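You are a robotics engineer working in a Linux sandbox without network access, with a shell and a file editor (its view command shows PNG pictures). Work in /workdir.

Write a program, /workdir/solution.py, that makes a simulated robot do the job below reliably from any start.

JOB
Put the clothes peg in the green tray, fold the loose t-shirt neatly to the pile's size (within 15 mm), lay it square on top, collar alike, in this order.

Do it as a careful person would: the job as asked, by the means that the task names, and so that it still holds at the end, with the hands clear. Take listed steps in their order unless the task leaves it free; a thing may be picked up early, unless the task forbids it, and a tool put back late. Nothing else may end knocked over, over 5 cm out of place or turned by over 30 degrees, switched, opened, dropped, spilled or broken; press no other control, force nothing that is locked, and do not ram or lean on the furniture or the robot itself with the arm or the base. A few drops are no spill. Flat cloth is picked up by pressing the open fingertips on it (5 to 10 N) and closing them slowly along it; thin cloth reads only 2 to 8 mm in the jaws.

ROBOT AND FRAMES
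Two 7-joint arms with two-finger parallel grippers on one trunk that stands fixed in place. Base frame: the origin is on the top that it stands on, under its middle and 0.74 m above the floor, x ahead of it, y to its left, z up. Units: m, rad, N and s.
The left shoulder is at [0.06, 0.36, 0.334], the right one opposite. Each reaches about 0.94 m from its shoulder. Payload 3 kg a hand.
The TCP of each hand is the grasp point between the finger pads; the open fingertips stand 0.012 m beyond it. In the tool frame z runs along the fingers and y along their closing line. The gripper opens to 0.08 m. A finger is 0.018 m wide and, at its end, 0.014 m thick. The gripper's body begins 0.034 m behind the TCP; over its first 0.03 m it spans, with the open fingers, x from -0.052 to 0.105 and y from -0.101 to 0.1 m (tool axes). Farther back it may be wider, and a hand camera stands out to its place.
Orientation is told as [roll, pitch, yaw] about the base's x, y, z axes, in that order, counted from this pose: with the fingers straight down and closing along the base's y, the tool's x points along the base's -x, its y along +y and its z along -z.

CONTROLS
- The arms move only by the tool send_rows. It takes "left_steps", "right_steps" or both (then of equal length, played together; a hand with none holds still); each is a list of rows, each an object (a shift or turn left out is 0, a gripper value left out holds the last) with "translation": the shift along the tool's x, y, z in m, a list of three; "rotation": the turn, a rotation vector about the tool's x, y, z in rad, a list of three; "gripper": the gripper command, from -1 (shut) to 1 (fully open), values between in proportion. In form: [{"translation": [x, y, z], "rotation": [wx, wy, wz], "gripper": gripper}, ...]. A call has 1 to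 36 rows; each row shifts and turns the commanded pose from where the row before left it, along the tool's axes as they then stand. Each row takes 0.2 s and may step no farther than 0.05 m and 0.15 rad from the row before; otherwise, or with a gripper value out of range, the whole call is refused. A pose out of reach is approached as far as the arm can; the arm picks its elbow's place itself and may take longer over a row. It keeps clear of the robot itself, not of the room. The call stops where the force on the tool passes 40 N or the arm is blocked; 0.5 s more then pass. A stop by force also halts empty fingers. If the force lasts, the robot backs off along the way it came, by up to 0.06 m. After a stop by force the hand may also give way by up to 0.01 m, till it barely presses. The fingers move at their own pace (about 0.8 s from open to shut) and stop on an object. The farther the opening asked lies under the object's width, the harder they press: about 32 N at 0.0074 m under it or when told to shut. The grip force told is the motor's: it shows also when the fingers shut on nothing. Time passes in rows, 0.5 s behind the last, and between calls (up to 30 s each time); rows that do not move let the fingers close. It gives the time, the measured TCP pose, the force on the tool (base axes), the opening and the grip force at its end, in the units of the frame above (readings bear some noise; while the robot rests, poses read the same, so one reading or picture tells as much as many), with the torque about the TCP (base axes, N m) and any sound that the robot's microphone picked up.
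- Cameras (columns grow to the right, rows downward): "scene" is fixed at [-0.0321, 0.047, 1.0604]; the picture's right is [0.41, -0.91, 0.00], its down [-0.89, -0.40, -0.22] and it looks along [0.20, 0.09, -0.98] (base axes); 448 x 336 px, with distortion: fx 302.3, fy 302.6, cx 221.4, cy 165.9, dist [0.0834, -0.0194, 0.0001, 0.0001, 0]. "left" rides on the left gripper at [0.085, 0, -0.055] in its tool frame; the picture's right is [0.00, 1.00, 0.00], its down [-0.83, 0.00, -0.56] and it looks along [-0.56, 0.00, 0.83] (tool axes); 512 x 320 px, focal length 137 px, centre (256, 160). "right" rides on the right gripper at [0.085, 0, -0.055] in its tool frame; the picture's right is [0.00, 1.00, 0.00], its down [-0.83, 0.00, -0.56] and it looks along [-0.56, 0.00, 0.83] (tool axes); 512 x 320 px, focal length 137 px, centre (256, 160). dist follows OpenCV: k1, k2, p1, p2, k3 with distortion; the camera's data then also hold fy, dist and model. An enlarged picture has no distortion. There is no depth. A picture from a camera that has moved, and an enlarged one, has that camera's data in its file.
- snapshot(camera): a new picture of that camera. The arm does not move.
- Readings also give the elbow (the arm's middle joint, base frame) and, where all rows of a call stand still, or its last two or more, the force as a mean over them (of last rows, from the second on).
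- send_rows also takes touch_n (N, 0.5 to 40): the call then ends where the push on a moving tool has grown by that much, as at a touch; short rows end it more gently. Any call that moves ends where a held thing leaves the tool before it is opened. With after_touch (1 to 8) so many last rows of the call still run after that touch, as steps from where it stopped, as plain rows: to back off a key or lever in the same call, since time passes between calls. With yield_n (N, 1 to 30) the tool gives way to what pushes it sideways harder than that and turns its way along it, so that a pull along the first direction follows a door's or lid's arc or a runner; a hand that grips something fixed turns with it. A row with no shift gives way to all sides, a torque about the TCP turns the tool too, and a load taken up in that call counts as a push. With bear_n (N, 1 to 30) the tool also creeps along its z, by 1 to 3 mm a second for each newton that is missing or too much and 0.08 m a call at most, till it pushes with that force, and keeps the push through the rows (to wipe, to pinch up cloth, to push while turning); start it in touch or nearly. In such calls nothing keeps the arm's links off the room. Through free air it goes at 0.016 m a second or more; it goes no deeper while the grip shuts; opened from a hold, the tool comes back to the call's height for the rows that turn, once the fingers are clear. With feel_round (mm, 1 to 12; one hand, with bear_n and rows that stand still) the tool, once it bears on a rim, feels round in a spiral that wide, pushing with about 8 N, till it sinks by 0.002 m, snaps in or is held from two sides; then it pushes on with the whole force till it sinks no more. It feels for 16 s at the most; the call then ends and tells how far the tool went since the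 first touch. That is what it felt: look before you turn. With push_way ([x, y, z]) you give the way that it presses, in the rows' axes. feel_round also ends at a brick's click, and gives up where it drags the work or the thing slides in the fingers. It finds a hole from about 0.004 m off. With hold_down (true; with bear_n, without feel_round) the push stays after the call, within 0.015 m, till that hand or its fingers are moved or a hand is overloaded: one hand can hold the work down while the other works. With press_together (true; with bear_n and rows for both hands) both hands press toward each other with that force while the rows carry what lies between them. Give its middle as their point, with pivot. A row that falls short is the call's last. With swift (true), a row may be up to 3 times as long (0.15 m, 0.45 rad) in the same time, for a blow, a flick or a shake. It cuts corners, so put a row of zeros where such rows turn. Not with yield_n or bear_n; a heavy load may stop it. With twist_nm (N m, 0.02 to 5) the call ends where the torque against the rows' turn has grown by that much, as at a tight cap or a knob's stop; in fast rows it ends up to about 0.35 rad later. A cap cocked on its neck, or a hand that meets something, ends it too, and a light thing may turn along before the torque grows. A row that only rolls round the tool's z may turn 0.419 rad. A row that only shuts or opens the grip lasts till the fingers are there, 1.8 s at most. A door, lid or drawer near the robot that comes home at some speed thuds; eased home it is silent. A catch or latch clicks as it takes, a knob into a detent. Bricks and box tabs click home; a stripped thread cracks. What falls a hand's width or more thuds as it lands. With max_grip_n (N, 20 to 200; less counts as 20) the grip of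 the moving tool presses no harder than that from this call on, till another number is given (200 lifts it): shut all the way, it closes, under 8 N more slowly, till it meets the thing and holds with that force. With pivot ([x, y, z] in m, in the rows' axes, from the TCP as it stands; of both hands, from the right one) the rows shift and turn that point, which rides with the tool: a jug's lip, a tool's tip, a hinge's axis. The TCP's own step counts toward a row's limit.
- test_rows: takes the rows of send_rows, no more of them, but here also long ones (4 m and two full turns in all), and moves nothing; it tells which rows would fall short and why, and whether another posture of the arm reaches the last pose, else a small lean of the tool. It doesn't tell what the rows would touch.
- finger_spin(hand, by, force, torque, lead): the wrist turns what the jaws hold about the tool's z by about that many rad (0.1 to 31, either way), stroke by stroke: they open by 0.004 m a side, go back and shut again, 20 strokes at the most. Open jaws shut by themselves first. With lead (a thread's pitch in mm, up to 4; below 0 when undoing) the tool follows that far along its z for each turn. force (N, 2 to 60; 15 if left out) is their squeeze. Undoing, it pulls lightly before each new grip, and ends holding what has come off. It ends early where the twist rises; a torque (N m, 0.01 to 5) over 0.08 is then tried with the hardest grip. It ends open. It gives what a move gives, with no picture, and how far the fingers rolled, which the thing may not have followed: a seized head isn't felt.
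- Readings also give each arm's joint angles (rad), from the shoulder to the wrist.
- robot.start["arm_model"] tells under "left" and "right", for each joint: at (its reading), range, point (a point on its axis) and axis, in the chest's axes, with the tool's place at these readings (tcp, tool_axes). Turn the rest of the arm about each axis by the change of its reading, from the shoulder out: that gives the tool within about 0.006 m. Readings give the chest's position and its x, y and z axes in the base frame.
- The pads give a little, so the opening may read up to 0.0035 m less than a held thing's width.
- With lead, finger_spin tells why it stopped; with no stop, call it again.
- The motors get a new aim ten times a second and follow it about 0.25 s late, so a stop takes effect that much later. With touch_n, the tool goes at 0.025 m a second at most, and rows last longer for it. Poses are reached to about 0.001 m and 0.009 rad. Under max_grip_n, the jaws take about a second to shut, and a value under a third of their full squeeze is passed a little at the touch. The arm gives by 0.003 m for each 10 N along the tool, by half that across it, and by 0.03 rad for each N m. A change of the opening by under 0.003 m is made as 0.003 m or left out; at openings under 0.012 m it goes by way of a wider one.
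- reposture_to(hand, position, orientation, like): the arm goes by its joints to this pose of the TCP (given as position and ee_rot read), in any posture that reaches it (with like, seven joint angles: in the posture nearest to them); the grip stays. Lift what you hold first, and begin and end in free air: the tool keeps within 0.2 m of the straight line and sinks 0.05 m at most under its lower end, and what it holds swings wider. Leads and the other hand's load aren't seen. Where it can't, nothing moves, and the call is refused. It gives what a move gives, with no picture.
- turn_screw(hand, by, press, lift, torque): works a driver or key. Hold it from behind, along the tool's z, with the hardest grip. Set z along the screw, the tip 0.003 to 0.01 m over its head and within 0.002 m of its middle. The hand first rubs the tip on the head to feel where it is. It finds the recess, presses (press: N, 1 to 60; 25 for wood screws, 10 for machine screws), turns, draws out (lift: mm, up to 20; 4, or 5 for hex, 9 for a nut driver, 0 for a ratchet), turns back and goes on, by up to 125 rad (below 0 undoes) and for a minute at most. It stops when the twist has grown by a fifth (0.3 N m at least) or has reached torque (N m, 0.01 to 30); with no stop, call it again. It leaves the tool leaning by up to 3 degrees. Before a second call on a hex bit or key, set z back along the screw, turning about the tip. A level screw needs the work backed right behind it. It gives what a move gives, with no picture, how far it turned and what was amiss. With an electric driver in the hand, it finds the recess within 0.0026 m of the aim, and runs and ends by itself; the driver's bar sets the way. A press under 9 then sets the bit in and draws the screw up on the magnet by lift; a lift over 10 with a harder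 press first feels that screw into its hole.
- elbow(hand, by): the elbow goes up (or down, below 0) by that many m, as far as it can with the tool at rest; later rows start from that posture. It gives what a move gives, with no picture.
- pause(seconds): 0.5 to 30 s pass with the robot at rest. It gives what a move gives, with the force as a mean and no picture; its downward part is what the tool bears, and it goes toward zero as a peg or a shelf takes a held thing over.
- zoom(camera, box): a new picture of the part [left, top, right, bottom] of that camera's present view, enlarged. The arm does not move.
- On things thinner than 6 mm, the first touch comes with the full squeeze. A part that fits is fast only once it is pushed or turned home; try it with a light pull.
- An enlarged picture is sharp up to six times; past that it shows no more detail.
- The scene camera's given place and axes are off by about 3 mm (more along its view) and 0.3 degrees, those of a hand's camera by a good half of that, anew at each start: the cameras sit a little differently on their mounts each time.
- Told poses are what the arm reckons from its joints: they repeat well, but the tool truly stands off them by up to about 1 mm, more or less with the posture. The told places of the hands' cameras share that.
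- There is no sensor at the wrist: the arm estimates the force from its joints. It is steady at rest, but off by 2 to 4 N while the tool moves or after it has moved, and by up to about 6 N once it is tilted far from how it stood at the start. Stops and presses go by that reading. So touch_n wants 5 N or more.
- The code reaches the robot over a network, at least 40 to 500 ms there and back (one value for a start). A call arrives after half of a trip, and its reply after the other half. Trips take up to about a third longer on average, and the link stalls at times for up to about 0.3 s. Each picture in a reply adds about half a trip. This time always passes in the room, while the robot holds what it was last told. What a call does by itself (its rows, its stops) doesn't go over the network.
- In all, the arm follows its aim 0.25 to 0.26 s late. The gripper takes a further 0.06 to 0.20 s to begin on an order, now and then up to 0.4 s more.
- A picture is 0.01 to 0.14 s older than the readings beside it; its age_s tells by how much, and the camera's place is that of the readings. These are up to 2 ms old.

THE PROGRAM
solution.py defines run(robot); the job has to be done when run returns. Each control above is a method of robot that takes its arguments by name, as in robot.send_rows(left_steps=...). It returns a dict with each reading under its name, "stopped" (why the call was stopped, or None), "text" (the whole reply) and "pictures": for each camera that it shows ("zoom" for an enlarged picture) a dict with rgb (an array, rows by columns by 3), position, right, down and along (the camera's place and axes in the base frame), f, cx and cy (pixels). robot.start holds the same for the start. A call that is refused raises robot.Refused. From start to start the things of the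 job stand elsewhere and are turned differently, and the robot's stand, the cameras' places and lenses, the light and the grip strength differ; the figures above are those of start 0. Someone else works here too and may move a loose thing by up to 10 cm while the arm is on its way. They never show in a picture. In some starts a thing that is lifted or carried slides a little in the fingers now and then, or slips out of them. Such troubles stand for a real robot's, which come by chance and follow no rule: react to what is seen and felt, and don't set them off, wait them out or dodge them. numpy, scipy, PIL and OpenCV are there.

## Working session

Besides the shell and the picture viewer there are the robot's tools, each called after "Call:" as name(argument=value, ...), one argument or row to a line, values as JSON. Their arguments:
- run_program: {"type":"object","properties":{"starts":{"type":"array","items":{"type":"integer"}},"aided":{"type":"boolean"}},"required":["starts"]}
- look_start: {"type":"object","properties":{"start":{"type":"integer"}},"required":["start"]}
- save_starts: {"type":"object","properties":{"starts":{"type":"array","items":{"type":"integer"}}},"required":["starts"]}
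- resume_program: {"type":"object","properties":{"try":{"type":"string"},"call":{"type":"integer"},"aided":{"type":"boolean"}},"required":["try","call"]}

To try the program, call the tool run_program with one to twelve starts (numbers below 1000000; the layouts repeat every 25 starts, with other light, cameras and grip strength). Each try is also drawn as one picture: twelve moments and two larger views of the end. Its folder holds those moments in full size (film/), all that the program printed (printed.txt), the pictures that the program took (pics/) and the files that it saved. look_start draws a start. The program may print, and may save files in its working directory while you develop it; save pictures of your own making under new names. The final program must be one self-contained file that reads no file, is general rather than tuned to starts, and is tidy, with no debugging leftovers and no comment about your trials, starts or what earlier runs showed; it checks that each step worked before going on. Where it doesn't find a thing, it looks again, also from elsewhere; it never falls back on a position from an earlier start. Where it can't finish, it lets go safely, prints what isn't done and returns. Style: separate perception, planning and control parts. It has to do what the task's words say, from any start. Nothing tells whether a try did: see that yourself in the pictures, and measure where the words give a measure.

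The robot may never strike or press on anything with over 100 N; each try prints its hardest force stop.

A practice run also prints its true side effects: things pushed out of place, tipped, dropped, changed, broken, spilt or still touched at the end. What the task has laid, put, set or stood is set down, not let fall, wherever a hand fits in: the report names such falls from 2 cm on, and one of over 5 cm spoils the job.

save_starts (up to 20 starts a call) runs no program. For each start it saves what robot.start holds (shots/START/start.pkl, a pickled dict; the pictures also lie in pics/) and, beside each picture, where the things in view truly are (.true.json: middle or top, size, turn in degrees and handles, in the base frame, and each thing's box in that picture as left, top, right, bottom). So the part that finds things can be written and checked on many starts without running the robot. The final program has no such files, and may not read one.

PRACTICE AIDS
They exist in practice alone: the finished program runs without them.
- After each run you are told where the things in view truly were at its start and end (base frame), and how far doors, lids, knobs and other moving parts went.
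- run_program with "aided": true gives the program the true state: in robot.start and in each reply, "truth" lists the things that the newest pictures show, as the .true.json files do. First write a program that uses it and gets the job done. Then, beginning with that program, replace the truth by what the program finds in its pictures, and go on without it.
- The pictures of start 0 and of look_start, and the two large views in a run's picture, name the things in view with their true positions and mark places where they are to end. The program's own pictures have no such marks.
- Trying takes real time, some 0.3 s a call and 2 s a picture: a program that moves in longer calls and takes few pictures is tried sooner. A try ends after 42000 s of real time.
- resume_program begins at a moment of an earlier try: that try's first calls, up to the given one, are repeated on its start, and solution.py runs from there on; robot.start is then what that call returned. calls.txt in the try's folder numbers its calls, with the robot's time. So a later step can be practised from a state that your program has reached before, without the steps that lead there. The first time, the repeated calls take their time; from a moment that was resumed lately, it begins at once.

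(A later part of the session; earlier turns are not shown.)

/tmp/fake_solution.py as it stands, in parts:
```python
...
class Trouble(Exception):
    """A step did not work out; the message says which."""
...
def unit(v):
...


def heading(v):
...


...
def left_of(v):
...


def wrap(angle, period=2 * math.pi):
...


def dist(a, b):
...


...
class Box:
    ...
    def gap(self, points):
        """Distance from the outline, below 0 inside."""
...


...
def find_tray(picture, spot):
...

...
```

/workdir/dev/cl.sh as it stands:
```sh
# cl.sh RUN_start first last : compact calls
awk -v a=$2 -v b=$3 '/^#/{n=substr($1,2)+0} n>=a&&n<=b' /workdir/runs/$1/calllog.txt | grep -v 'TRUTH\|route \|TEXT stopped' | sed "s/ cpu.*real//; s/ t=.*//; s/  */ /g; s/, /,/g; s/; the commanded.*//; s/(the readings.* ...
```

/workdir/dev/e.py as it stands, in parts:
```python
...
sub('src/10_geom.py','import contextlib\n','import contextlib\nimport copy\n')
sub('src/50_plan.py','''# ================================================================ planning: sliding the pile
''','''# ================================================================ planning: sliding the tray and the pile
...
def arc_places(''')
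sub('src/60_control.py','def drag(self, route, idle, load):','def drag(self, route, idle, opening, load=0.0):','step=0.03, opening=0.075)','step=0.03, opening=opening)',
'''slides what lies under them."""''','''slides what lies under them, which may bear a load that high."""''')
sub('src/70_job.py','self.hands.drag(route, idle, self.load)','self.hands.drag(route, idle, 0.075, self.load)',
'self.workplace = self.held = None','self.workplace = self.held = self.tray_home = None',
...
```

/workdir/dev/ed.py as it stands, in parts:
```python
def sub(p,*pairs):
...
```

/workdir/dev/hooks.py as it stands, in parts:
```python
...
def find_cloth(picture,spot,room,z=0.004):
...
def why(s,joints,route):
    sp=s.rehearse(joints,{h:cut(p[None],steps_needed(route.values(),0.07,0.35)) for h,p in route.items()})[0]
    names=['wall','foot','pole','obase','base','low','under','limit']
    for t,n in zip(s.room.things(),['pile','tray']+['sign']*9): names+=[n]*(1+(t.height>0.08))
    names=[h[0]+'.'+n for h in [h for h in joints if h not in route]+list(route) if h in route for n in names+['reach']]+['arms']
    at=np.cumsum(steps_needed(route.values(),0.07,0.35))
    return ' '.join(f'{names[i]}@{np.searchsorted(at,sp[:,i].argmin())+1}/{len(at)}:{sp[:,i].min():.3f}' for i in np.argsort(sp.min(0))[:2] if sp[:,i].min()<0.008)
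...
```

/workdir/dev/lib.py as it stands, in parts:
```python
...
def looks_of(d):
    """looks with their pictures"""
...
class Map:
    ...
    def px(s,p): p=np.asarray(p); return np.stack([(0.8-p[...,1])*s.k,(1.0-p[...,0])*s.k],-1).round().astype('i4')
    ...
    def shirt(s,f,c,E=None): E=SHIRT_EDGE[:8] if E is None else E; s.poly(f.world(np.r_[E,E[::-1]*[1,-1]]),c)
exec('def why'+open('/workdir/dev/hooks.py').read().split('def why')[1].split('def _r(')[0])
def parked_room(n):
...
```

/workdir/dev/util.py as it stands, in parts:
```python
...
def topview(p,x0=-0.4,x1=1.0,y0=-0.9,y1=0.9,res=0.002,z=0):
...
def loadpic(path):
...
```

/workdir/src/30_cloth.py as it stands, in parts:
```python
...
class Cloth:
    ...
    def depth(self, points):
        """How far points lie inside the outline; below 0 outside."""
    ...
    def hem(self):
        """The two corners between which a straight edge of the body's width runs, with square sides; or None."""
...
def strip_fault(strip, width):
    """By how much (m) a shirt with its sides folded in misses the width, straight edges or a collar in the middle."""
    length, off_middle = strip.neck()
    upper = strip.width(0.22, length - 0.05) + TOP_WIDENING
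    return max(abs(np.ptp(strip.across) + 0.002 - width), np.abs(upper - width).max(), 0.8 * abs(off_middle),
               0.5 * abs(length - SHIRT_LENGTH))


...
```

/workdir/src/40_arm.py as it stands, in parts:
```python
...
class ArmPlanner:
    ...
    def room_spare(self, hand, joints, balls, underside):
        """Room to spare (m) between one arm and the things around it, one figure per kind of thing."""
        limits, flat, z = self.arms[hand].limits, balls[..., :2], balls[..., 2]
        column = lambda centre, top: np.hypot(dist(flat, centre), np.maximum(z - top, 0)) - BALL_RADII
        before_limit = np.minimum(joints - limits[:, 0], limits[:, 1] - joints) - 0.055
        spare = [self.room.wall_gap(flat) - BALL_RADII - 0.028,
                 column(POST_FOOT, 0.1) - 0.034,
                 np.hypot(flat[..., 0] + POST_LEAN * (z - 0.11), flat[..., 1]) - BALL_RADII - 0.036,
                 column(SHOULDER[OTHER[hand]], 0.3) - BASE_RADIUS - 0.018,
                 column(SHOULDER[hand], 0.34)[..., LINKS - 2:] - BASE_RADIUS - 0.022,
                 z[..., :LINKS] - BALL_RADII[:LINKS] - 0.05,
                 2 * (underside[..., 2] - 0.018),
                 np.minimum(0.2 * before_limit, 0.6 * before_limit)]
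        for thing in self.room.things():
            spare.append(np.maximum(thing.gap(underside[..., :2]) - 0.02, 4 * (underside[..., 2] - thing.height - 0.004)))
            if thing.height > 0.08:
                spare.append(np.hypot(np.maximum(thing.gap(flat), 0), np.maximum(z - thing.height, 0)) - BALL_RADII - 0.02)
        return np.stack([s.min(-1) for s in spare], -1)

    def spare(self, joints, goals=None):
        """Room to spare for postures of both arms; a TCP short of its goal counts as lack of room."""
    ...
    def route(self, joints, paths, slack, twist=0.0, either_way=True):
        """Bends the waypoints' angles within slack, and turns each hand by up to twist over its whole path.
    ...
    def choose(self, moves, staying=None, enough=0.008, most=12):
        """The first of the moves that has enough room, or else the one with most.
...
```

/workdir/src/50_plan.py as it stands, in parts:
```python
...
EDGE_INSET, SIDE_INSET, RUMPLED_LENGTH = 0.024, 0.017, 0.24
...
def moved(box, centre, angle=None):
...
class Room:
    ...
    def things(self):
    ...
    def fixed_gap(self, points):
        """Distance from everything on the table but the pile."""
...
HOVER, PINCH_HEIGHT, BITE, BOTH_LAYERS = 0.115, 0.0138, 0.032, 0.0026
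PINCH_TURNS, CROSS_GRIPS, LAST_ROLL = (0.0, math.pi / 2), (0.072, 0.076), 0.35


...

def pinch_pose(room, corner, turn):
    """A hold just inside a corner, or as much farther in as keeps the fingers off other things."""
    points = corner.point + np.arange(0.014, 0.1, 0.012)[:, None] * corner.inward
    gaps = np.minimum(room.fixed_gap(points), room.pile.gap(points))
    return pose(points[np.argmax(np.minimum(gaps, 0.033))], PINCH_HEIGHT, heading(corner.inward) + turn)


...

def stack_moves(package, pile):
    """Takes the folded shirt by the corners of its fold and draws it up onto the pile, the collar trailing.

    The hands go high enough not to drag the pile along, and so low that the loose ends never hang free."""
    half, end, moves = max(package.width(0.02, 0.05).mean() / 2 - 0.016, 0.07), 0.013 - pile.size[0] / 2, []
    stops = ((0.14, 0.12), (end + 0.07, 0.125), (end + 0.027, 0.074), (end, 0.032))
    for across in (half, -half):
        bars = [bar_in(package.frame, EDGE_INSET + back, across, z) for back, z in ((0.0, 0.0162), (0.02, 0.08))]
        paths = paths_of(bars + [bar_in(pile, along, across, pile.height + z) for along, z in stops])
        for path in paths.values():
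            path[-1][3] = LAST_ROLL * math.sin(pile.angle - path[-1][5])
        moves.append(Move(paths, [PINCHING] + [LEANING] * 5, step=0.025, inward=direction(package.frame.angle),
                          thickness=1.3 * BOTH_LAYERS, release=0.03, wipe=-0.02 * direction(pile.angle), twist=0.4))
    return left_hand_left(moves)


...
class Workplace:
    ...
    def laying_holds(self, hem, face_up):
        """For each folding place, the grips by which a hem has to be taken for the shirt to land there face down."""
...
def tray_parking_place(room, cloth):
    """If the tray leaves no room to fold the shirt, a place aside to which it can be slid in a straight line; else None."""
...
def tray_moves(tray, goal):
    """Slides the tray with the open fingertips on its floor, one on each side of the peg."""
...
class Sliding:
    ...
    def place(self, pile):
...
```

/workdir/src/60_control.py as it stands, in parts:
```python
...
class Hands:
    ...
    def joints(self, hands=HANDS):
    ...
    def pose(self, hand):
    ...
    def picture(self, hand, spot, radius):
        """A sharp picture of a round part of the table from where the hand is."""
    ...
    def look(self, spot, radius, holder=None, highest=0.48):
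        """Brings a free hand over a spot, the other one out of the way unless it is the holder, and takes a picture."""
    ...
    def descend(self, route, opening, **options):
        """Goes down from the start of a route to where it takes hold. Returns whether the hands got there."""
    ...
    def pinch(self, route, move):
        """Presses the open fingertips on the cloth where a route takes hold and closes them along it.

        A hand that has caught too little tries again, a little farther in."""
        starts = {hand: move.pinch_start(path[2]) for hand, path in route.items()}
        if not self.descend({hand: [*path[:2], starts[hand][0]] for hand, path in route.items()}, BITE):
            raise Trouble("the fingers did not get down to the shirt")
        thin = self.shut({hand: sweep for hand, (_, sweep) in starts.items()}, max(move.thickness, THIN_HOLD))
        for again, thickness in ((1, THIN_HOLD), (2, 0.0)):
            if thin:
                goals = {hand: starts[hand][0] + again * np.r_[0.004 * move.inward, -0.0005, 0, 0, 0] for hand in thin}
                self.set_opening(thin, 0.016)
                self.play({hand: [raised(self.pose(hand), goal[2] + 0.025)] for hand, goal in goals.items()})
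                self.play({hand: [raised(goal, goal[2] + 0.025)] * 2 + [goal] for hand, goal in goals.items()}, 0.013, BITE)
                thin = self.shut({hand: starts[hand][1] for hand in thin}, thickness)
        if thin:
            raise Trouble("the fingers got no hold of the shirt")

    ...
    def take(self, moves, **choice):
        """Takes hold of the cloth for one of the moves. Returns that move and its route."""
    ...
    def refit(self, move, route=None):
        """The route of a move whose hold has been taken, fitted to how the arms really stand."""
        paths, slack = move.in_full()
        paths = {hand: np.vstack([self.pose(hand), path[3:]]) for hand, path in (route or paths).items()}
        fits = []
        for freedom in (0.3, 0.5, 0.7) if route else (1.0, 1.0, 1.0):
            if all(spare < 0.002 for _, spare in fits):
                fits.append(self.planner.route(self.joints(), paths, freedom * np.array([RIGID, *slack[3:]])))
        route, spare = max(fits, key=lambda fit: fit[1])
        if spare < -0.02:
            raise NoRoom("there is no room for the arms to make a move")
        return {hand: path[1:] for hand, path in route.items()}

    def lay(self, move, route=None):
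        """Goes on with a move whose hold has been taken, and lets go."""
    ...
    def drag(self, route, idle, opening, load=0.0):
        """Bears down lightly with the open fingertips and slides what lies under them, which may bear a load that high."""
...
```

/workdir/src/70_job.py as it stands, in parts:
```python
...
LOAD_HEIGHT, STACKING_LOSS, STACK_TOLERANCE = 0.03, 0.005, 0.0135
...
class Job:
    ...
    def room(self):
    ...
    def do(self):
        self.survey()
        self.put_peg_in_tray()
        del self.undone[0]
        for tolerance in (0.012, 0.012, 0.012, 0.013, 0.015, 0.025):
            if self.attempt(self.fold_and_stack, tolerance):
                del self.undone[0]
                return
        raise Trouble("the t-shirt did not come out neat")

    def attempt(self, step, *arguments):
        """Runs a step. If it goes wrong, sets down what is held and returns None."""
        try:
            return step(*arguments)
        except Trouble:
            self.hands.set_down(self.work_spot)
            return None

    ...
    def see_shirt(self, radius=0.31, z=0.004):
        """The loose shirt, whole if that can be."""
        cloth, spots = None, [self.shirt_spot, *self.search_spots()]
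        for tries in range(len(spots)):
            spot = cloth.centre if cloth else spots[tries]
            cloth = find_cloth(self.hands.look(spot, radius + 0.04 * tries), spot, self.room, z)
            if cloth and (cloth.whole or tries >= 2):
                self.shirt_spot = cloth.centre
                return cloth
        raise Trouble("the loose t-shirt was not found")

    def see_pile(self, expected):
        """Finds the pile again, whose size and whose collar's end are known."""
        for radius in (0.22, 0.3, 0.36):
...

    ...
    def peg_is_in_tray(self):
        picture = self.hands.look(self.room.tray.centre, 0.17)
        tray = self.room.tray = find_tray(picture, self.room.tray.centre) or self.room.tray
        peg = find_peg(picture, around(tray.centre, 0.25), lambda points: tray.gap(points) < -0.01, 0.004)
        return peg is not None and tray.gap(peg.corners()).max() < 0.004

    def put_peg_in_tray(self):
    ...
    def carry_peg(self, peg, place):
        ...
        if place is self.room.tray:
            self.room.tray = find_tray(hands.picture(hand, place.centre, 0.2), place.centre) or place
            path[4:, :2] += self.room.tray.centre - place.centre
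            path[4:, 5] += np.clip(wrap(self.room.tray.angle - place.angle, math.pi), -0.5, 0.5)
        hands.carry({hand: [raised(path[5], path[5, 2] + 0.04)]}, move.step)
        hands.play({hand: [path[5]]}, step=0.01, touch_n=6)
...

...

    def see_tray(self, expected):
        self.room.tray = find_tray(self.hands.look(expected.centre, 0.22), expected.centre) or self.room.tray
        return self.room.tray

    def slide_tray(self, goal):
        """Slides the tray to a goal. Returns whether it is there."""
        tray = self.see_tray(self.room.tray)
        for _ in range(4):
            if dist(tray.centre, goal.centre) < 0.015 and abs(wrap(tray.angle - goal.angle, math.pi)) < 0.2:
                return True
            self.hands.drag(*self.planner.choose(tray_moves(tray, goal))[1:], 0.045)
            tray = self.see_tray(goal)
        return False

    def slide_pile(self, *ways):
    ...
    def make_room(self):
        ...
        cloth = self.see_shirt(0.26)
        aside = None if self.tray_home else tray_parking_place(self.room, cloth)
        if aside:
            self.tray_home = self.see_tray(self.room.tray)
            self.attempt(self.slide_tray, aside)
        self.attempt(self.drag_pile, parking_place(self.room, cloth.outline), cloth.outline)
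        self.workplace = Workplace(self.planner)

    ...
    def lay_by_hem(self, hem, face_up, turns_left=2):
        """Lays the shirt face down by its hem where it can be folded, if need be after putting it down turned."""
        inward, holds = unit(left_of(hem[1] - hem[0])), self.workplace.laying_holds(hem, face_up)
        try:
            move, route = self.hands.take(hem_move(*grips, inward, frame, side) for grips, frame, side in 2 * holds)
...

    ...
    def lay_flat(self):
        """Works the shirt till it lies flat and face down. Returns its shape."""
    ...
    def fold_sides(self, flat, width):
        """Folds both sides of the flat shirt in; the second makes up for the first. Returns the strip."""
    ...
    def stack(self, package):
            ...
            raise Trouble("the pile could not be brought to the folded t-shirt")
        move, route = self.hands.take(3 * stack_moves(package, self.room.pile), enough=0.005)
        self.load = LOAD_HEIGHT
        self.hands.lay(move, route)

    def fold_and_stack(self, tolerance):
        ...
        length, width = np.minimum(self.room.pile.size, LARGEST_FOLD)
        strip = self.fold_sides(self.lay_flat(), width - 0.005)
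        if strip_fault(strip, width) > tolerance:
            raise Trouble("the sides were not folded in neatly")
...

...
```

```bash
cd /workdir; grep -h STOPPED runs/067_start406/log.txt runs/067_start414/log.txt runs/067_start404/log.txt | cut -c1-130; for r in 406 414; do n=$(grep "STOPPED.* at [45][14] N" runs/067_start$r/log.txt | head -1 | sed 's/^\[\([0-9]*\).*/\1/'); sh dev/cl.sh 067_start$r $((n-2)) $((n+1)); done; cat runs/06[47]_start*/log.txt | grep -o "/[0-9]*N" | tr -d '/N' | sort -n | uniq -c | tr '\n' ' '
```

```text
[55 2m] STOPPED send_rows stopped in row 6 (left hand): the force on the tool passed its limit at 40 N (the readings are from afte
[160 25m] STOPPED send_rows stopped in row 5 (left hand): the force on the tool passed its limit at 54 N (the readings are from af
[220 35m] STOPPED send_rows stopped in row 8 (left hand): the force on the tool passed its limit at 40 N (the readings are from af
[84 14m] STOPPED send_rows stopped in row 5 (left hand): the force on the tool passed its limit at 41 N (the readings are from aft
[443 86m] STOPPED send_rows stopped in row 7 (right hand): the force on the tool passed its limit at 40 N (the readings are from a
#158 send_rows 1 8.1s
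 left p=[0.2971,0.3071,0.0376] rot=[0.002,0.353,0.719] F=[2.0,-1.4,-1.5] w=0.0164 g=0.0 
 right p=[0.1228,0.0518,0.04] rot=[0.005,0.337,0.936] F=[0.2,-0.5,-0.2] w=0.0161 g=0.0 
#159 send_rows 4 14.3s
 left p=[0.2907,0.3168,0.0188] rot=[-0.007,0.351,0.724] F=[-0.6,0.8,1.8] w=0.0322 g=0.1 
 right p=[0.1118,0.0596,0.0166] rot=[-0.007,0.346,0.932] F=[0.5,-0.4,3.1] w=0.0322 g=0.0 
#160 send_rows 5 23.9s
[160 25m] STOPPED send_rows stopped in row 5 (left hand): the force on the tool passed its limit at 54 N 
 left p=[0.3009,0.3066,0.0179] rot=[-0.009,0.345,0.726] F=[4.2,-0.2,9.2] w=0.0024 g=42.8 
 right p=[0.124,0.0509,0.0169] rot=[-0.005,0.347,0.937] F=[0.6,-0.4,1.6] w=0.0024 g=43.0 
#161 send_rows 1 9.6s
 left p=[0.3011,0.3066,0.0184] rot=[-0.011,0.345,0.726] F=[1.7,-0.1,4.4] w=0.0024 g=42.9 
 right p=[0.1239,0.0509,0.017] rot=[-0.003,0.347,0.937] F=[0.4,-0.5,1.0] w=0.0024 g=42.6 
[161 26m] shut {'left': '24/4N','right': '24/1N'}
#82 send_rows 3 1.3s
 left p=[0.3711,0.3447,0.0544] rot=[0.005,-0.091,-2.505] F=[-0.2,-0.6,-1.5] w=0.0322 g=0.1 
 right p=[0.1824,0.1451,0.0541] rot=[0.005,-0.103,0.54] F=[-0.8,0.5,1.4] w=0.0316 g=0.1 
#83 send_rows 3 8.8s
 left p=[0.361,0.3578,0.0155] rot=[-0.003,-0.094,-2.538] F=[-0.6,-1.0,3.3] w=0.0322 g=0.0 
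 right p=[0.1751,0.158,0.0148] rot=[-0.007,-0.103,0.503] F=[-0.7,-2.2,1.6] w=0.0316 g=0.1 
#84 send_rows 5 35.0s
[84 14m] STOPPED send_rows stopped in row 5 (left hand): the force on the tool passed its limit at 41 N 
 left p=[0.37,0.3453,0.0152] rot=[0.0,-0.091,-2.539] F=[-2.0,0.7,3.9] w=0.0025 g=33.8 
 right p=[0.1829,0.1442,0.0151] rot=[0.0,-0.101,0.504] F=[-1.7,-1.0,2.5] w=0.0043 g=10.3 
#85 send_rows 1 10.5s
 left p=[0.37,0.3453,0.0151] rot=[0.0,-0.091,-2.539] F=[-0.6,0.1,5.1] w=0.0025 g=33.9 
 right p=[0.1827,0.1444,0.0152] rot=[0.0,-0.101,0.504] F=[-1.6,-1.4,2.3] w=0.0043 g=10.7 
[85 14m] shut {'left': '25/5N','right': '43/2N'}
     15 0      34 1      70 2     128 3     129 4      97 5      99 6      58 7      56 8      29 9      23 10      24 11      10 12       4 13       5 14       1 15       1 19       3 20       1 28 
```

```bash
cd /workdir; J=" " C=200 sh dev/cl.sh 067_start400 67 77 | grep -v "^#7[01]"; sed -n '/^\[[0-9]* 8[0-9]m\|^\[[0-9]* 9[0-5]m/p' runs/067_start422/log.txt | cut -c1-170 | tail -12
```

```text
#67 send_rows 5 52.1s
 right p=[0.2251,0.0508,0.0163] rot=[-0.005,0.087,1.139] F=[2.2,0.5,11.5] w=0.0034 g=27.6 J=[1.127,0.433,0.049,2.484,-0.073,0.312,0.101]
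[67 4m] shut {'right': '34/12N'}
#68 send_rows 32 141.4s
 right p=[0.1801,0.0172,0.2165] rot=[0.096,0.462,0.805] F=[0.1,-0.8,2.4] w=0.0031 g=27.3 J=[0.997,-0.054,0.161,2.419,0.272,1.196,0.218]
#69 reposture_to left 43.3s
 left p=[0.4162,0.1804,0.3048] rot=[0.002,0.252,-0.019] F=[0.4,-1.0,-0.8] w=0.0748 g=0.1 J=[0.426,-0.281,-0.002,2.414,0.101,1.243,0.361]
[71 7m] cloth Cloth([0.246 0.085],area 0.024,print False,whole False) hem None
[71 7m] choose [0.013] 1 {'left': ([0.334,0.135],[0.605,0.073]),'right': ([0.176,0.014],[0.298,-0.184])}
#72 reposture_to left 92.3s
 left p=[0.3559,0.1492,0.1267] rot=[-0.028,-0.546,-2.662] F=[0.1,-1.7,-0.8] w=0.0748 g=0.1 J=[0.581,0.058,-0.119,2.595,0.536,0.93,-2.628]
#73 send_rows 3 37.5s
 left p=[0.3378,0.1384,0.0534] rot=[0.005,-0.353,-2.527] F=[0.1,-2.6,-1.6] w=0.0322 g=0.0 J=[-0.024,0.236,0.607,2.733,0.534,0.393,-2.461]
#74 send_rows 3 22.1s
 left p=[0.337,0.1365,0.0164] rot=[-0.005,-0.237,-2.546] F=[-0.4,-1.6,2.6] w=0.0322 g=0.0 J=[0.12,0.367,0.478,2.742,0.293,0.176,-2.26]
#75 send_rows 5 155.1s
 left p=[0.3365,0.1361,0.0162] rot=[-0.007,-0.232,-2.546] F=[-0.3,-1.0,1.9] w=0.0067 g=13.9 J=[0.133,0.365,0.469,2.742,0.29,0.175,-2.251]
[75 12m] shut {'left': '67/2N'}
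[75 12m] ! hang_and_spread there is no room for the arms to make a move
[75 12m] > set_down [0.323 0.157]
#76 send_rows 1 86.8s
 left p=[0.3364,0.136,0.0154] rot=[-0.007,-0.232,-2.546] F=[0.6,-2.2,-0.2] w=0.0347 g=0.1 J=[0.136,0.368,0.468,2.74,0.288,0.175,-2.25]
#77 send_rows 7 32.7s
 left p=[0.4862,0.1376,0.1995] rot=[-0.002,-0.239,-2.548] F=[-0.9,-1.6,-2.0] w=0.0347 g=0.0 J=[-0.867,0.22,1.297,2.351,-0.012,0.857,-2.103]
[357 86m] way 1 0.0s ['left'] [[416, 222, 232]]
[366 87m] shear [-12.   2.] 3 miss 6 1
[366 87m] < see_pile Box([0.422 0.224],-127,[0.226 0.193])
[366 87m] < drag_pile True
[366 87m] choose [0.004, 0.004, 0.003, 0.006] 4 {'left': ([0.368, 0.035], [0.556, 0.273]), 'right': ([0.247, 0.129], [0.434, 0.366])}
[372 88m] shut {'left': '59/10N', 'right': '0/8N'}
[377 91m] shut {'right': '0/8N'}
[382 93m] shut {'right': '0/9N'}
[382 93m] ! fold_and_stack the fingers got no hold of the shirt
[382 93m] > set_down  [0.343 0.157]
[386 95m] > fold_and_stack  0.012
[391 95m] cloth Cloth([0.256 0.017],area 0.039,print True,whole True) hem None
```

```bash
cd /workdir; sh dev/cl.sh 067_start422 371 382 | grep -v left | paste - - | cut -c1-150; cd dev; export OMP_NUM_THREADS=1; cat > t1.py <<'E'
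from lib import *
d='/workdir/runs/067_start422'
T=[]
LL=looks_of(d); print([(L['n'],L['stage']) for L,f in LL if 300<L['n']<400])
zs=[int(l.split()[0][1:]) for l in open(d+'/calllog.txt') if l.startswith('#') and l.split()[1]=='zoom']
pics=dict(zip(zs[::-1],sorted(glob.glob(d+'/pics/*_zoom.png'),key=lambda f:-int(os.path.basename(f).split('_')[0]))))
n0=[L['n'] for L,f in LL if L['n']<366][-1]
for n in (n0,366,391):
    cx,cy,half,N=0.3,0.07,0.2,330; res=2*half/N
    im=np.ascontiguousarray(topview(loadpic(pics[n]),cx-half,cx+half,cy-half,cy+half,res,0.014)[:N,:N,::-1]); px=lambda q:(int((cy+half-q[1])/res),int((cx+half-q[0])/res))
    for p in ((0.368,0.035),(0.247,0.129)): cv2.circle(im,px(p),3,(0,0,0),-1)
    T.append(im)
cv2.imwrite('/tmp/t.png',np.hstack(T))
E
python t1.py
```

```text
#371 send_rows 5 33.2s	 right p=[0.2428,0.1312,0.0219] rot=[-0.004,0.413,3.04] F=[0.6,1.3,8.2] w=0.0 g=9.0 
#372 send_rows 1 17.8s	 right p=[0.2428,0.1312,0.0219] rot=[-0.004,0.413,3.04] F=[0.7,1.3,8.2] w=0.0 g=9.1 
#373 send_rows 1 52.6s	 right p=[0.243,0.1319,0.0241] rot=[0.0,0.414,3.04] F=[-1.3,1.1,2.6] w=0.0159 g=0.0 
#374 send_rows 1 18.6s	 right p=[0.2428,0.1294,0.0371] rot=[0.002,0.414,3.04] F=[-2.3,-0.4,0.4] w=0.0159 g=0.1 
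#375 send_rows 5 29.6s	 right p=[0.241,0.1429,0.0214] rot=[-0.002,0.422,3.039] F=[-0.9,0.9,6.8] w=0.0318 g=0.1 
#376 send_rows 5 28.5s	 right p=[0.2399,0.1282,0.021] rot=[-0.002,0.419,3.038] F=[-1.4,2.5,7.9] w=0.0 g=7.8 
#377 send_rows 1 17.8s	 right p=[0.2399,0.1282,0.021] rot=[-0.002,0.419,3.038] F=[-1.3,2.5,7.9] w=0.0 g=7.5 
[377 91m] shut {'right': '0/8N'}	#378 send_rows 1 37.9s
 right p=[0.2396,0.1292,0.0224] rot=[0.0,0.419,3.04] F=[-1.6,-0.6,2.3] w=0.0159 g=0.0 	#379 send_rows 1 19.5s
 right p=[0.2398,0.1266,0.0399] rot=[0.0,0.419,3.04] F=[-1.2,-0.6,0.3] w=0.0159 g=0.0 	#380 send_rows 4 32.4s
 right p=[0.2392,0.1398,0.0205] rot=[0.005,0.42,3.04] F=[-0.9,-0.4,8.3] w=0.0322 g=0.2 	#381 send_rows 5 36.4s
 right p=[0.2378,0.1249,0.0199] rot=[-0.001,0.419,3.038] F=[-1.7,2.1,9.0] w=0.0 g=6.0 	#382 send_rows 1 20.7s
 right p=[0.2378,0.1249,0.0199] rot=[0.0,0.419,3.038] F=[-1.7,2.1,9.0] w=0.0 g=5.3 	[382 93m] shut {'right': '0/9N'}
[382 93m] ! fold_and_stack the fingers got no hold of the shirt	[382 93m] > set_down [0.343 0.157]
[(314, 'fold'), (329, 'fold'), (345, 'fold'), (391, 'make_room')]
```

View /tmp/t.png

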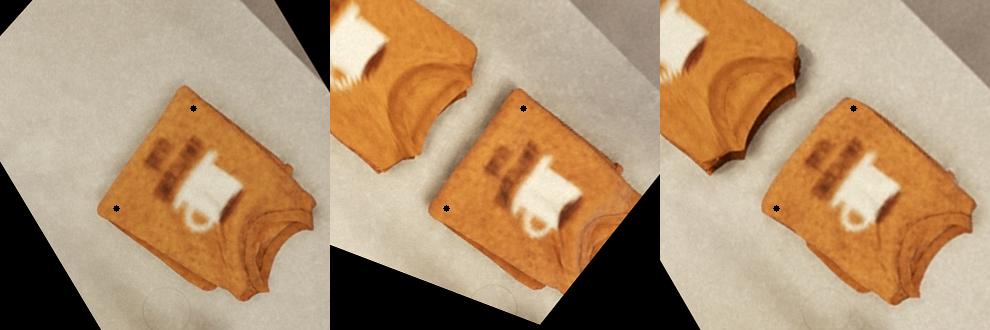

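```bash
cd /workdir/dev; cat ed.py | head -20; cat > e1.py <<'E'
from ed import *
sub('src/40_arm.py',
'''                 np.minimum(0.2 * before_limit, 0.6 * before_limit)]
''','''                 np.minimum(0.2 * before_limit, 0.6 * before_limit),
                 3 * np.maximum(np.abs(self.room.tray.gap(flat)) - 0.022, z - self.room.tray.height - 0.026)[..., -1:]]
''')
sub('dev/hooks.py',"'under','limit']","'under','limit','rim']")
sub('src/50_plan.py',
'''def pinch_pose(room, corner, turn):
    """A hold just inside a corner, or as much farther in as keeps the fingers off other things."""
    points = corner.point + np.arange(0.014, 0.1, 0.012)[:, None] * corner.inward
    gaps = np.minimum(room.fixed_gap(points), room.pile.gap(points))
    return pose(points[np.argmax(np.minimum(gaps, 0.033))], PINCH_HEIGHT, heading(corner.inward) + turn)
''','''def clear_of_things(room, point, inward):
    """How a pinch round a point has to be shifted inward to keep the fingers off other things."""
    shifts = np.arange(0, 0.09, 0.006)[:, None] * inward
    gaps = np.minimum(room.fixed_gap(point + shifts), room.pile.gap(point + shifts) + 0.005)
    return shifts[np.argmax(np.minimum(gaps, FINGER_ROOM))]


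def pinch_pose(room, corner, turn):
    """A hold just inside a corner."""
    point = corner.point + 0.014 * corner.inward
    return pose(point + clear_of_things(room, point, corner.inward), PINCH_HEIGHT, heading(corner.inward) + turn)


def hem_in_reach(room, hem):
    """The corners of a hem, each counted as lying farther in if something stands too close to it."""
    inward = unit(left_of(hem[1] - hem[0]))
    return tuple(a + clear_of_things(room, a + SIDE_INSET * unit(b - a) + (EDGE_INSET - BITE / 2) * inward, inward)
                 for a, b in (hem, hem[::-1]))
''',
'''PINCH_TURNS, CROSS_GRIPS, LAST_ROLL = (0.0, math.pi / 2), (0.072, 0.076), 0.35
''','''PINCH_TURNS, CROSS_GRIPS, LAST_ROLL, FINGER_ROOM = (0.0, math.pi / 2), (0.072, 0.076), 0.35, 0.037
''',
'''def stack_moves(package, pile):''','''def stack_moves(package, pile, inset=0.016):''',
'''.mean() / 2 - 0.016, 0.07), 0.013''','''.mean() / 2 - inset, 0.07), 0.013''')
sub('src/60_control.py',
'''        if not self.descend({hand: [*path[:2], starts[hand][0]] for hand, path in route.items()}, BITE):
''','''        care = {"touch_n": 20} if any(self.planner.room.fixed_gap(path[2, :2]) < 0.09 for path in route.values()) else {}
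        if not self.descend({hand: [*path[:2], starts[hand][0]] for hand, path in route.items()}, BITE, **care):
''',
'''        route, spare = max(fits, key=lambda fit: fit[1])
        if spare < -0.02:
''','''        route, spare = max(fits, key=lambda fit: fit[1])
        if spare < min(-0.02, self.planner.spare(self.joints())[-1] - 0.002):
''')
sub('src/70_job.py',
'''        self.put_peg_in_tray()
        del self.undone[0]
''','''        self.put_peg_in_tray()
        self.tray_home = self.room.tray
        del self.undone[0]
''',
'''    def attempt(self, step, *arguments):''','''    def attempt(self, step, *arguments, **options):''',
'''            return step(*arguments)''','''            return step(*arguments, **options)''',
'''            cloth = find_cloth(self.hands.look(spot, radius + 0.04 * tries), spot, self.room, z)
''','''            picture = self.hands.look(spot, radius + 0.04 * tries)
            self.note_tray(picture, self.room.tray)
            cloth = find_cloth(picture, spot, self.room, z)
''',
'''    def see_pile(self, expected):''','''    def note_tray(self, picture, expected):
        """Notes where the tray is, if a picture shows the whole of it. Returns the tray."""
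        tray = find_tray(picture, expected.centre)
        if tray and np.abs(tray.size - expected.size).max() < 0.015:
            self.room.tray = moved(expected, tray.centre, tray.angle)
        return self.room.tray

    def see_pile(self, expected):''',
'''        tray = self.room.tray = find_tray(picture, self.room.tray.centre) or self.room.tray
''','''        tray = self.note_tray(picture, self.room.tray)
''',
'''            self.room.tray = find_tray(hands.picture(hand, place.centre, 0.2), place.centre) or place
            path[4:, :2] += self.room.tray.centre - place.centre
            path[4:, 5] += np.clip(wrap(self.room.tray.angle - place.angle, math.pi), -0.5, 0.5)
''','''            tray = self.note_tray(hands.picture(hand, place.centre, 0.2), place)
            path[4:, :2] += tray.centre - place.centre
            path[4:, 5] += np.clip(wrap(tray.angle - place.angle, math.pi), -0.5, 0.5)
''',
'''    def see_tray(self, expected):
        self.room.tray = find_tray(self.hands.look(expected.centre, 0.22), expected.centre) or self.room.tray
        return self.room.tray

''','',
'''        tray = self.see_tray(self.room.tray)
        for _ in range(4):
            if dist(tray.centre, goal.centre) < 0.015 and abs(wrap(tray.angle - goal.angle, math.pi)) < 0.2:
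                return True
            self.hands.drag(*self.planner.choose(tray_moves(tray, goal))[1:], 0.045)
            tray = self.see_tray(goal)
        return False
''','''        for expected in (self.room.tray, goal, goal, goal, goal):
            tray = self.note_tray(self.hands.look(expected.centre, 0.22), expected)
            if dist(tray.centre, goal.centre) < 0.025 and abs(wrap(tray.angle - goal.angle, math.pi)) < 0.26:
                return True
            self.hands.drag(*self.planner.choose(tray_moves(tray, goal))[1:], 0.045, tray.height)
        return False
''',
'''        aside = None if self.tray_home else tray_parking_place(self.room, cloth)
        if aside:
            self.tray_home = self.see_tray(self.room.tray)
            self.attempt(self.slide_tray, aside)
''','''        aside = tray_parking_place(self.room, cloth)
        if aside:
            self.attempt(self.slide_tray, aside)
''',
'''        inward, holds = unit(left_of(hem[1] - hem[0])), self.workplace.laying_holds(hem, face_up)
''','''        inward, hem = unit(left_of(hem[1] - hem[0])), hem_in_reach(self.room, hem)
        holds = self.workplace.laying_holds(hem, face_up)
''',
'''        move, route = self.hands.take(3 * stack_moves(package, self.room.pile), enough=0.005)
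        self.load = LOAD_HEIGHT
        self.hands.lay(move, route)
''','''        for inset in (0.016, 0.024, 0.02):
            hold = self.attempt(self.hands.take, 3 * stack_moves(package, self.room.pile, inset), enough=0.005)
            if hold:
                self.load = LOAD_HEIGHT
                return self.hands.lay(*hold)
            if np.abs(self.see_shirt(0.2, 0.014).depth(package.outline)).max() > 0.02:
                break
        raise Trouble("the folded t-shirt could not be taken up")
''',
'''        strip = self.fold_sides(self.lay_flat(), width - 0.005)
''','''        flat = self.lay_flat()
        if not self.peg_is_in_tray():
            self.put_peg_in_tray()
        strip = self.fold_sides(flat, width - 0.005)
''')
E
python e1.py; cat all.sh; sed -n 1,200p fake.py | head -80; grep -n "TOP_WIDENING" ../src/*.py
```

```text
def sub(p,*pairs):
    p='/workdir/'+p; s=open(p).read()
    for a,b in zip(pairs[::2],pairs[1::2]):
        assert s.count(a)==1,(p,a,s.count(a)); s=s.replace(a,b)
    open(p,'w').write(s)
def between(p,a,b,new):
    p='/workdir/'+p; s=open(p).read(); assert s.count(a)==1,(a,s.count(a)); i=s.index(a); j=s.index(b,i+1) if b else len(s)
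    open(p,'w').write(s[:i]+new+s[j:])
cd /workdir/dev; cat ../src/[1-7]0_*.py hooks.py > /tmp/fake_solution.py; export OMP_NUM_THREADS=1 OPENBLAS_NUM_THREADS=1
for n in ${L:-0 1 2 3 4 5 6 7 8 9 10 11 12 13 14 15 16 17 18 19 20 21 23 24}; do echo $n; done | xargs -P2 -I{} sh -c "timeout ${T:-90} python fake.py {} $1 2>&1 | tr '\n' ' ' | cut -c1-230; echo"
import os,sys,pickle,glob,traceback
sys.path.insert(0,'/workdir/dev')
start=int(sys.argv[1]); flip=len(sys.argv)>2
os.makedirs(f'/tmp/fake/999_start{start}',exist_ok=True); os.chdir(f'/tmp/fake/999_start{start}')
exec(open('/tmp/fake_solution.py').read())
from util import loadpic
from truthroom import truth_room
S=pickle.load(open(f'/workdir/shots/{start%25}/start.pkl','rb')); TR=truth_room(start)
arms={h:Arm(h,S['arm_model'][h],np.array([0,0,0.334])) for h in HANDS}
d=glob.glob(f'/workdir/runs/0[23][90]_start{200+start%25}')
real={f.split('/')[-1][:-4]:loadpic(f) for f in sorted(glob.glob(d[0]+'/pics/00*.png'))} if d else {}
queue=[real[k] for k in real if not k.startswith('000')][:6]
OUT=np.array([(0,0.159),(0.25,0.159),(0.25,0.2),(0.33,0.24),(0.385,0.15),(0.43,0.053),(0.422,0)]); OUT=np.r_[OUT,OUT[::-1]*[1,-1]].astype('f4')
M=np.array([(a,b) for a in np.arange(0,0.44,0.004) for b in np.arange(-0.24,0.241,0.004) if cv2.pointPolygonTest(OUT,(a,b),False)>=0])
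class R:
    class Refused(Exception): pass
    def __init__(s):
        s.q={h:np.array(S[h+'_joint angles']) for h in arms}; s.w={h:0.08 for h in arms}; s.held={}; s.trail={}
        a=heading(TR['along']); s.table=Box(TR['along']*(TR['s0']+TR['s1'])/2+TR['back']*(TR['front_t']+TR['back_t'])/2,a,(TR['s1']-TR['s0'],TR['back_t']-TR['front_t']))
        s.pile=Box(TR['pile']['centre'][:2],math.radians(TR['pile']['yaw']+90),(0.229,0.189),0.042); s.home=s.pile.centre.copy()
        s.tray=Box(TR['tray']['centre'][:2],math.radians(TR['tray']['yaw']),(0.13,0.10),0.028); s.sign=Box(TR['sign'],a,(0.21,0.117),0.134)
        s.peg=Box(TR['peg']['centre'][:2],math.radians(TR['peg']['yaw']),PEG_SIZE,0.014)
        c=np.array(TR['heap']['centre'][:2]); tip=np.array(TR['heap']['own_corners'][3][:2]); s.sign1=(1 if flip else -1)*(1 if s.pile.centre[1]>0 else 1)
        g=dist(M,(0.33,0.24*s.sign1)); rnd=np.random.default_rng(0); u=unit(c-tip)
        s.W=np.where((g<0.08)[:,None],tip+g[:,None]*direction(heading(u)+rnd.uniform(-.7,.7,len(g))),c+0.01*u+0.095*np.sqrt(rnd.random((len(g),1)))*direction(rnd.uniform(0,7,len(g))))
        s.up=False; s.z=0.003; s.start={**S,**s.rep()}
        if real: s.start['pictures']={k:real['000_'+k] for k in ('scene','left','right')}
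    def tip(s,h): return arms[h].forward(s.q[h])[2:]
    def tcp(s,h): p,A=s.tip(h); return p-lean_shift(A),A
    def rep(s):
        r=dict(text='',stopped=None)
        for h in arms:
            p,A=s.tcp(h); r[h+'_position']=p.round(4); r[h+'_ee_rot']=Rotation.from_matrix(A@FINGERS_DOWN).as_euler('xyz').round(3); r[h+'_joint angles']=s.q[h].round(3); r[h+'_force']=[0,0,0]
            r[h+'_gripper_width']=0.006 if h in s.held else s.w[h]; r[h+'_grasp_force']=30*(s.w[h]<0.003)
        return r
    def release(s):
        hs=list(s.held); T={h:np.array(s.trail[h]) for h in hs}; top=max(t[:,2].max() for t in T.values()); t0=T[hs[0]]
        if s.held[hs[0]]=='peg': s.peg=Box(t0[-1,:2],s.tray.angle,PEG_SIZE,0.014)
        elif len(hs)==2:
            a,b=[T[h][-1,:2] for h in hs]; a0,b0=[T[h][0,:2] for h in hs]; e=unit(b-a); n=left_of(e); n=n*np.sign(n@(t0[-5,:2]-a))
            if top>0.28 and t0[-1,2]<0.05:
                ma,mb=[M[s.held[h]] for h in hs]; me=unit(mb-ma); mn=left_of(me); off=(M-ma)@mn; sg=np.sign(off.mean()); off=off*sg
                s.W=(a+b)/2+((M-(ma+mb)/2)@me)[:,None]*e+np.minimum(np.where(off<-0.025,-off,off),dist(t0[t0[:,2]>0.42][-1,:2],a))[:,None]*n; s.up=sg*(left_of(e)@n)<0; s.z=0.003
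            elif t0[-1,2]>0.06: e0=unit(b0-a0); q=s.W-(a0+b0)/2; s.W=(a+b)/2+(q@e0)[:,None]*e+(q@left_of(e0)*np.sign((q@left_of(e0)).mean())+0.012)[:,None]*n; s.z=0.06; s.up=True
            else:
                bend=lambda p,p0:(p+p0)/2+unit(p-p0)*(0.0065 if dist(p,p0)<0.11 else 0.009 if dist(p,p0)<0.26 else -0.012); s.up=dist(a,a0)>0.35; m=bend(a,a0); n=left_of(unit(bend(b,b0)-m)); n=n*np.sign(n@(a0-a)); o=(s.W-m)@n; s.W=s.W-2*np.maximum(o,0)[:,None]*n
        else: s.W=t0[-1,:2]+(M-M.mean(0))*0.45
        s.held={}
    near=1
    def send_rows(s,**k):
        err=np.random.normal()*0.08
        for i in range(len(k.get('left_steps') or k['right_steps'])):
            for h in arms:
                if h+'_steps' not in k: continue
                row=k[h+'_steps'][i]; p0,A=s.tcp(h)
                assert np.linalg.norm(row.get('rotation',[0]))<=0.15 and np.linalg.norm(row.get('translation',[0]))<=0.05*(3 if k.get('swift') else 1)
                B=A@Rotation.from_rotvec(row.get('rotation',[0,0,0])).as_matrix(); p=p0+A@np.array(row.get('translation',[0,0,0]))+lean_shift(B); p0=p0+lean_shift(A); s.q[h]=arms[h].follow(s.q[h],p,B)
                if h in s.held: s.trail[h].append(p)
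                loc=s.pile.local(s.W); tn=(A@row.get('rotation',[0,0,0]))[2]
                if p[2]<0.03 and s.w[h]>0.06 and s.pile.gap(p[:2])<0.005 and abs(p[2]-p0[2])<0.002:
                    kk=min(1,(0.005-s.pile.gap(p[:2]))/max(1e-6,0.8*dist(p,p0))); s.pile.centre=p0[:2]+kk*turn_2d(err)@(p-p0)[:2]+turn_2d(0.9*kk*tn)@(s.pile.centre-p0[:2]); s.pile.angle+=0.9*kk*tn
                if 'bear_n' in k and p[2]<0.03: s.tray.centre=s.tray.centre+(p-p0)[:2]; s.peg.centre=s.peg.centre+(p-p0)[:2]
                elif 'bear_n' in k: s.pile.centre=s.pile.centre+0.85*(p-p0)[:2]; s.pile.angle+=0.7*tn
                if s.z>0.05: s.W=s.pile.world(loc)
                s.near=min(s.near,s.pile.gap(cut(s.tray.corners()[[0,1,2,3,0]],[9]*4)).min())
                if 'gripper' in row:
                    assert -1<=row['gripper']<=1
                    s.w[h]=(row['gripper']+1)*0.04
                    if s.w[h]>0.01 and h in s.held and p[2]<0.12 and dist(p,s.trail[h][0])>0.01: s.release()
                    elif s.w[h]<0.003 and h not in s.held:
                        if s.peg.gap(p[:2])<0.002: s.held[h]='peg'
                        elif dist(s.W,p[:2]).min()<0.012: s.held[h]=int(np.argmin(dist(s.W,p[:2])-0.1*dist(M,(0.22,0))))
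                        s.trail[h]=[p]
        if len(s.held)==1:
            (h,i),=s.held.items()
            if i!='peg' and s.trail[h][-1][2]>0.15 and h+'_steps' in k:
                p=s.trail[h][-1]; e=unit(p[:2]-s.trail[h][-3][:2]); g=dist(M,M[i]); L=g.max()
                s.W=p[:2]-np.maximum(g-0.23,0)[:,None]*e+np.minimum(0.06,L-g)[:,None]*np.sin(M[:,:1]*900+M[:,1:]*700)*left_of(e)
        return s.rep()
    def reposture_to(s,hand,position,orientation,like): s.q[hand]=np.array(like); return s.rep()
../src/30_cloth.py:7:TOP_WIDENING = 0.013  # the side folds unroll by this much when they are turned over
../src/30_cloth.py:125:    upper = strip.width(0.22, length - 0.05) + TOP_WIDENING
```

```bash
cd /workdir/dev; cat > e1.py <<'E'
from ed import *
sub('src/70_job.py','''        if tray and np.abs(tray.size - expected.size).max() < 0.015:''','''        if tray and (tray.size > expected.size - 0.012).all():''')
sub('src/30_cloth.py','TOP_WIDENING = 0.013','TOP_WIDENING = 0.016','abs(np.ptp(strip.across) + 0.002 - width)','abs(np.ptp(strip.across) + 0.005 - width)')
E
python e1.py; sed -n '/^def box_around/,/^def /p' ../src/10_geom.py; (T=270 sh all.sh > /tmp/all.txt 2>&1 &) ; sleep 560; cat /tmp/all.txt
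```

```text
1 calls 377 cpu 83 pile off 0.007 3 tray 0.021 shirt [-0.002 -0.002] [0.236 0.178] peg True 

0 calls 250 cpu 135 pile off 0.017 3 tray 0.019 shirt [0.003 0.001] [0.238 0.178] peg True 

2 calls 283 cpu 126 pile off 0.007 3 tray 0.038 shirt [0.003 0.001] [0.237 0.177] peg True 

4 calls 276 cpu 64 pile off 0.002 1 tray 0.016 shirt [ 0.002 -0.001] [0.236 0.177] peg True 

5 calls 250 cpu 55 pile off 0.022 5 tray 0.094 shirt [0.002 0.001] [0.238 0.178] peg True 

3 calls 362 cpu 245 pile off 0.005 2 tray 0.030 shirt [ 0.001 -0.   ] [0.236 0.179] peg True 

6 calls 251 cpu 71 pile off 0.014 7 tray 0.026 shirt [0.002 0.   ] [0.237 0.177] peg True 

8 calls 253 cpu 71 pile off 0.005 1 tray 0.024 shirt [0.002 0.   ] [0.236 0.178] peg True 

7 calls 245 cpu 116 pile off 0.022 3 tray 0.125 shirt [ 0.001 -0.   ] [0.236 0.18 ] peg True 
```

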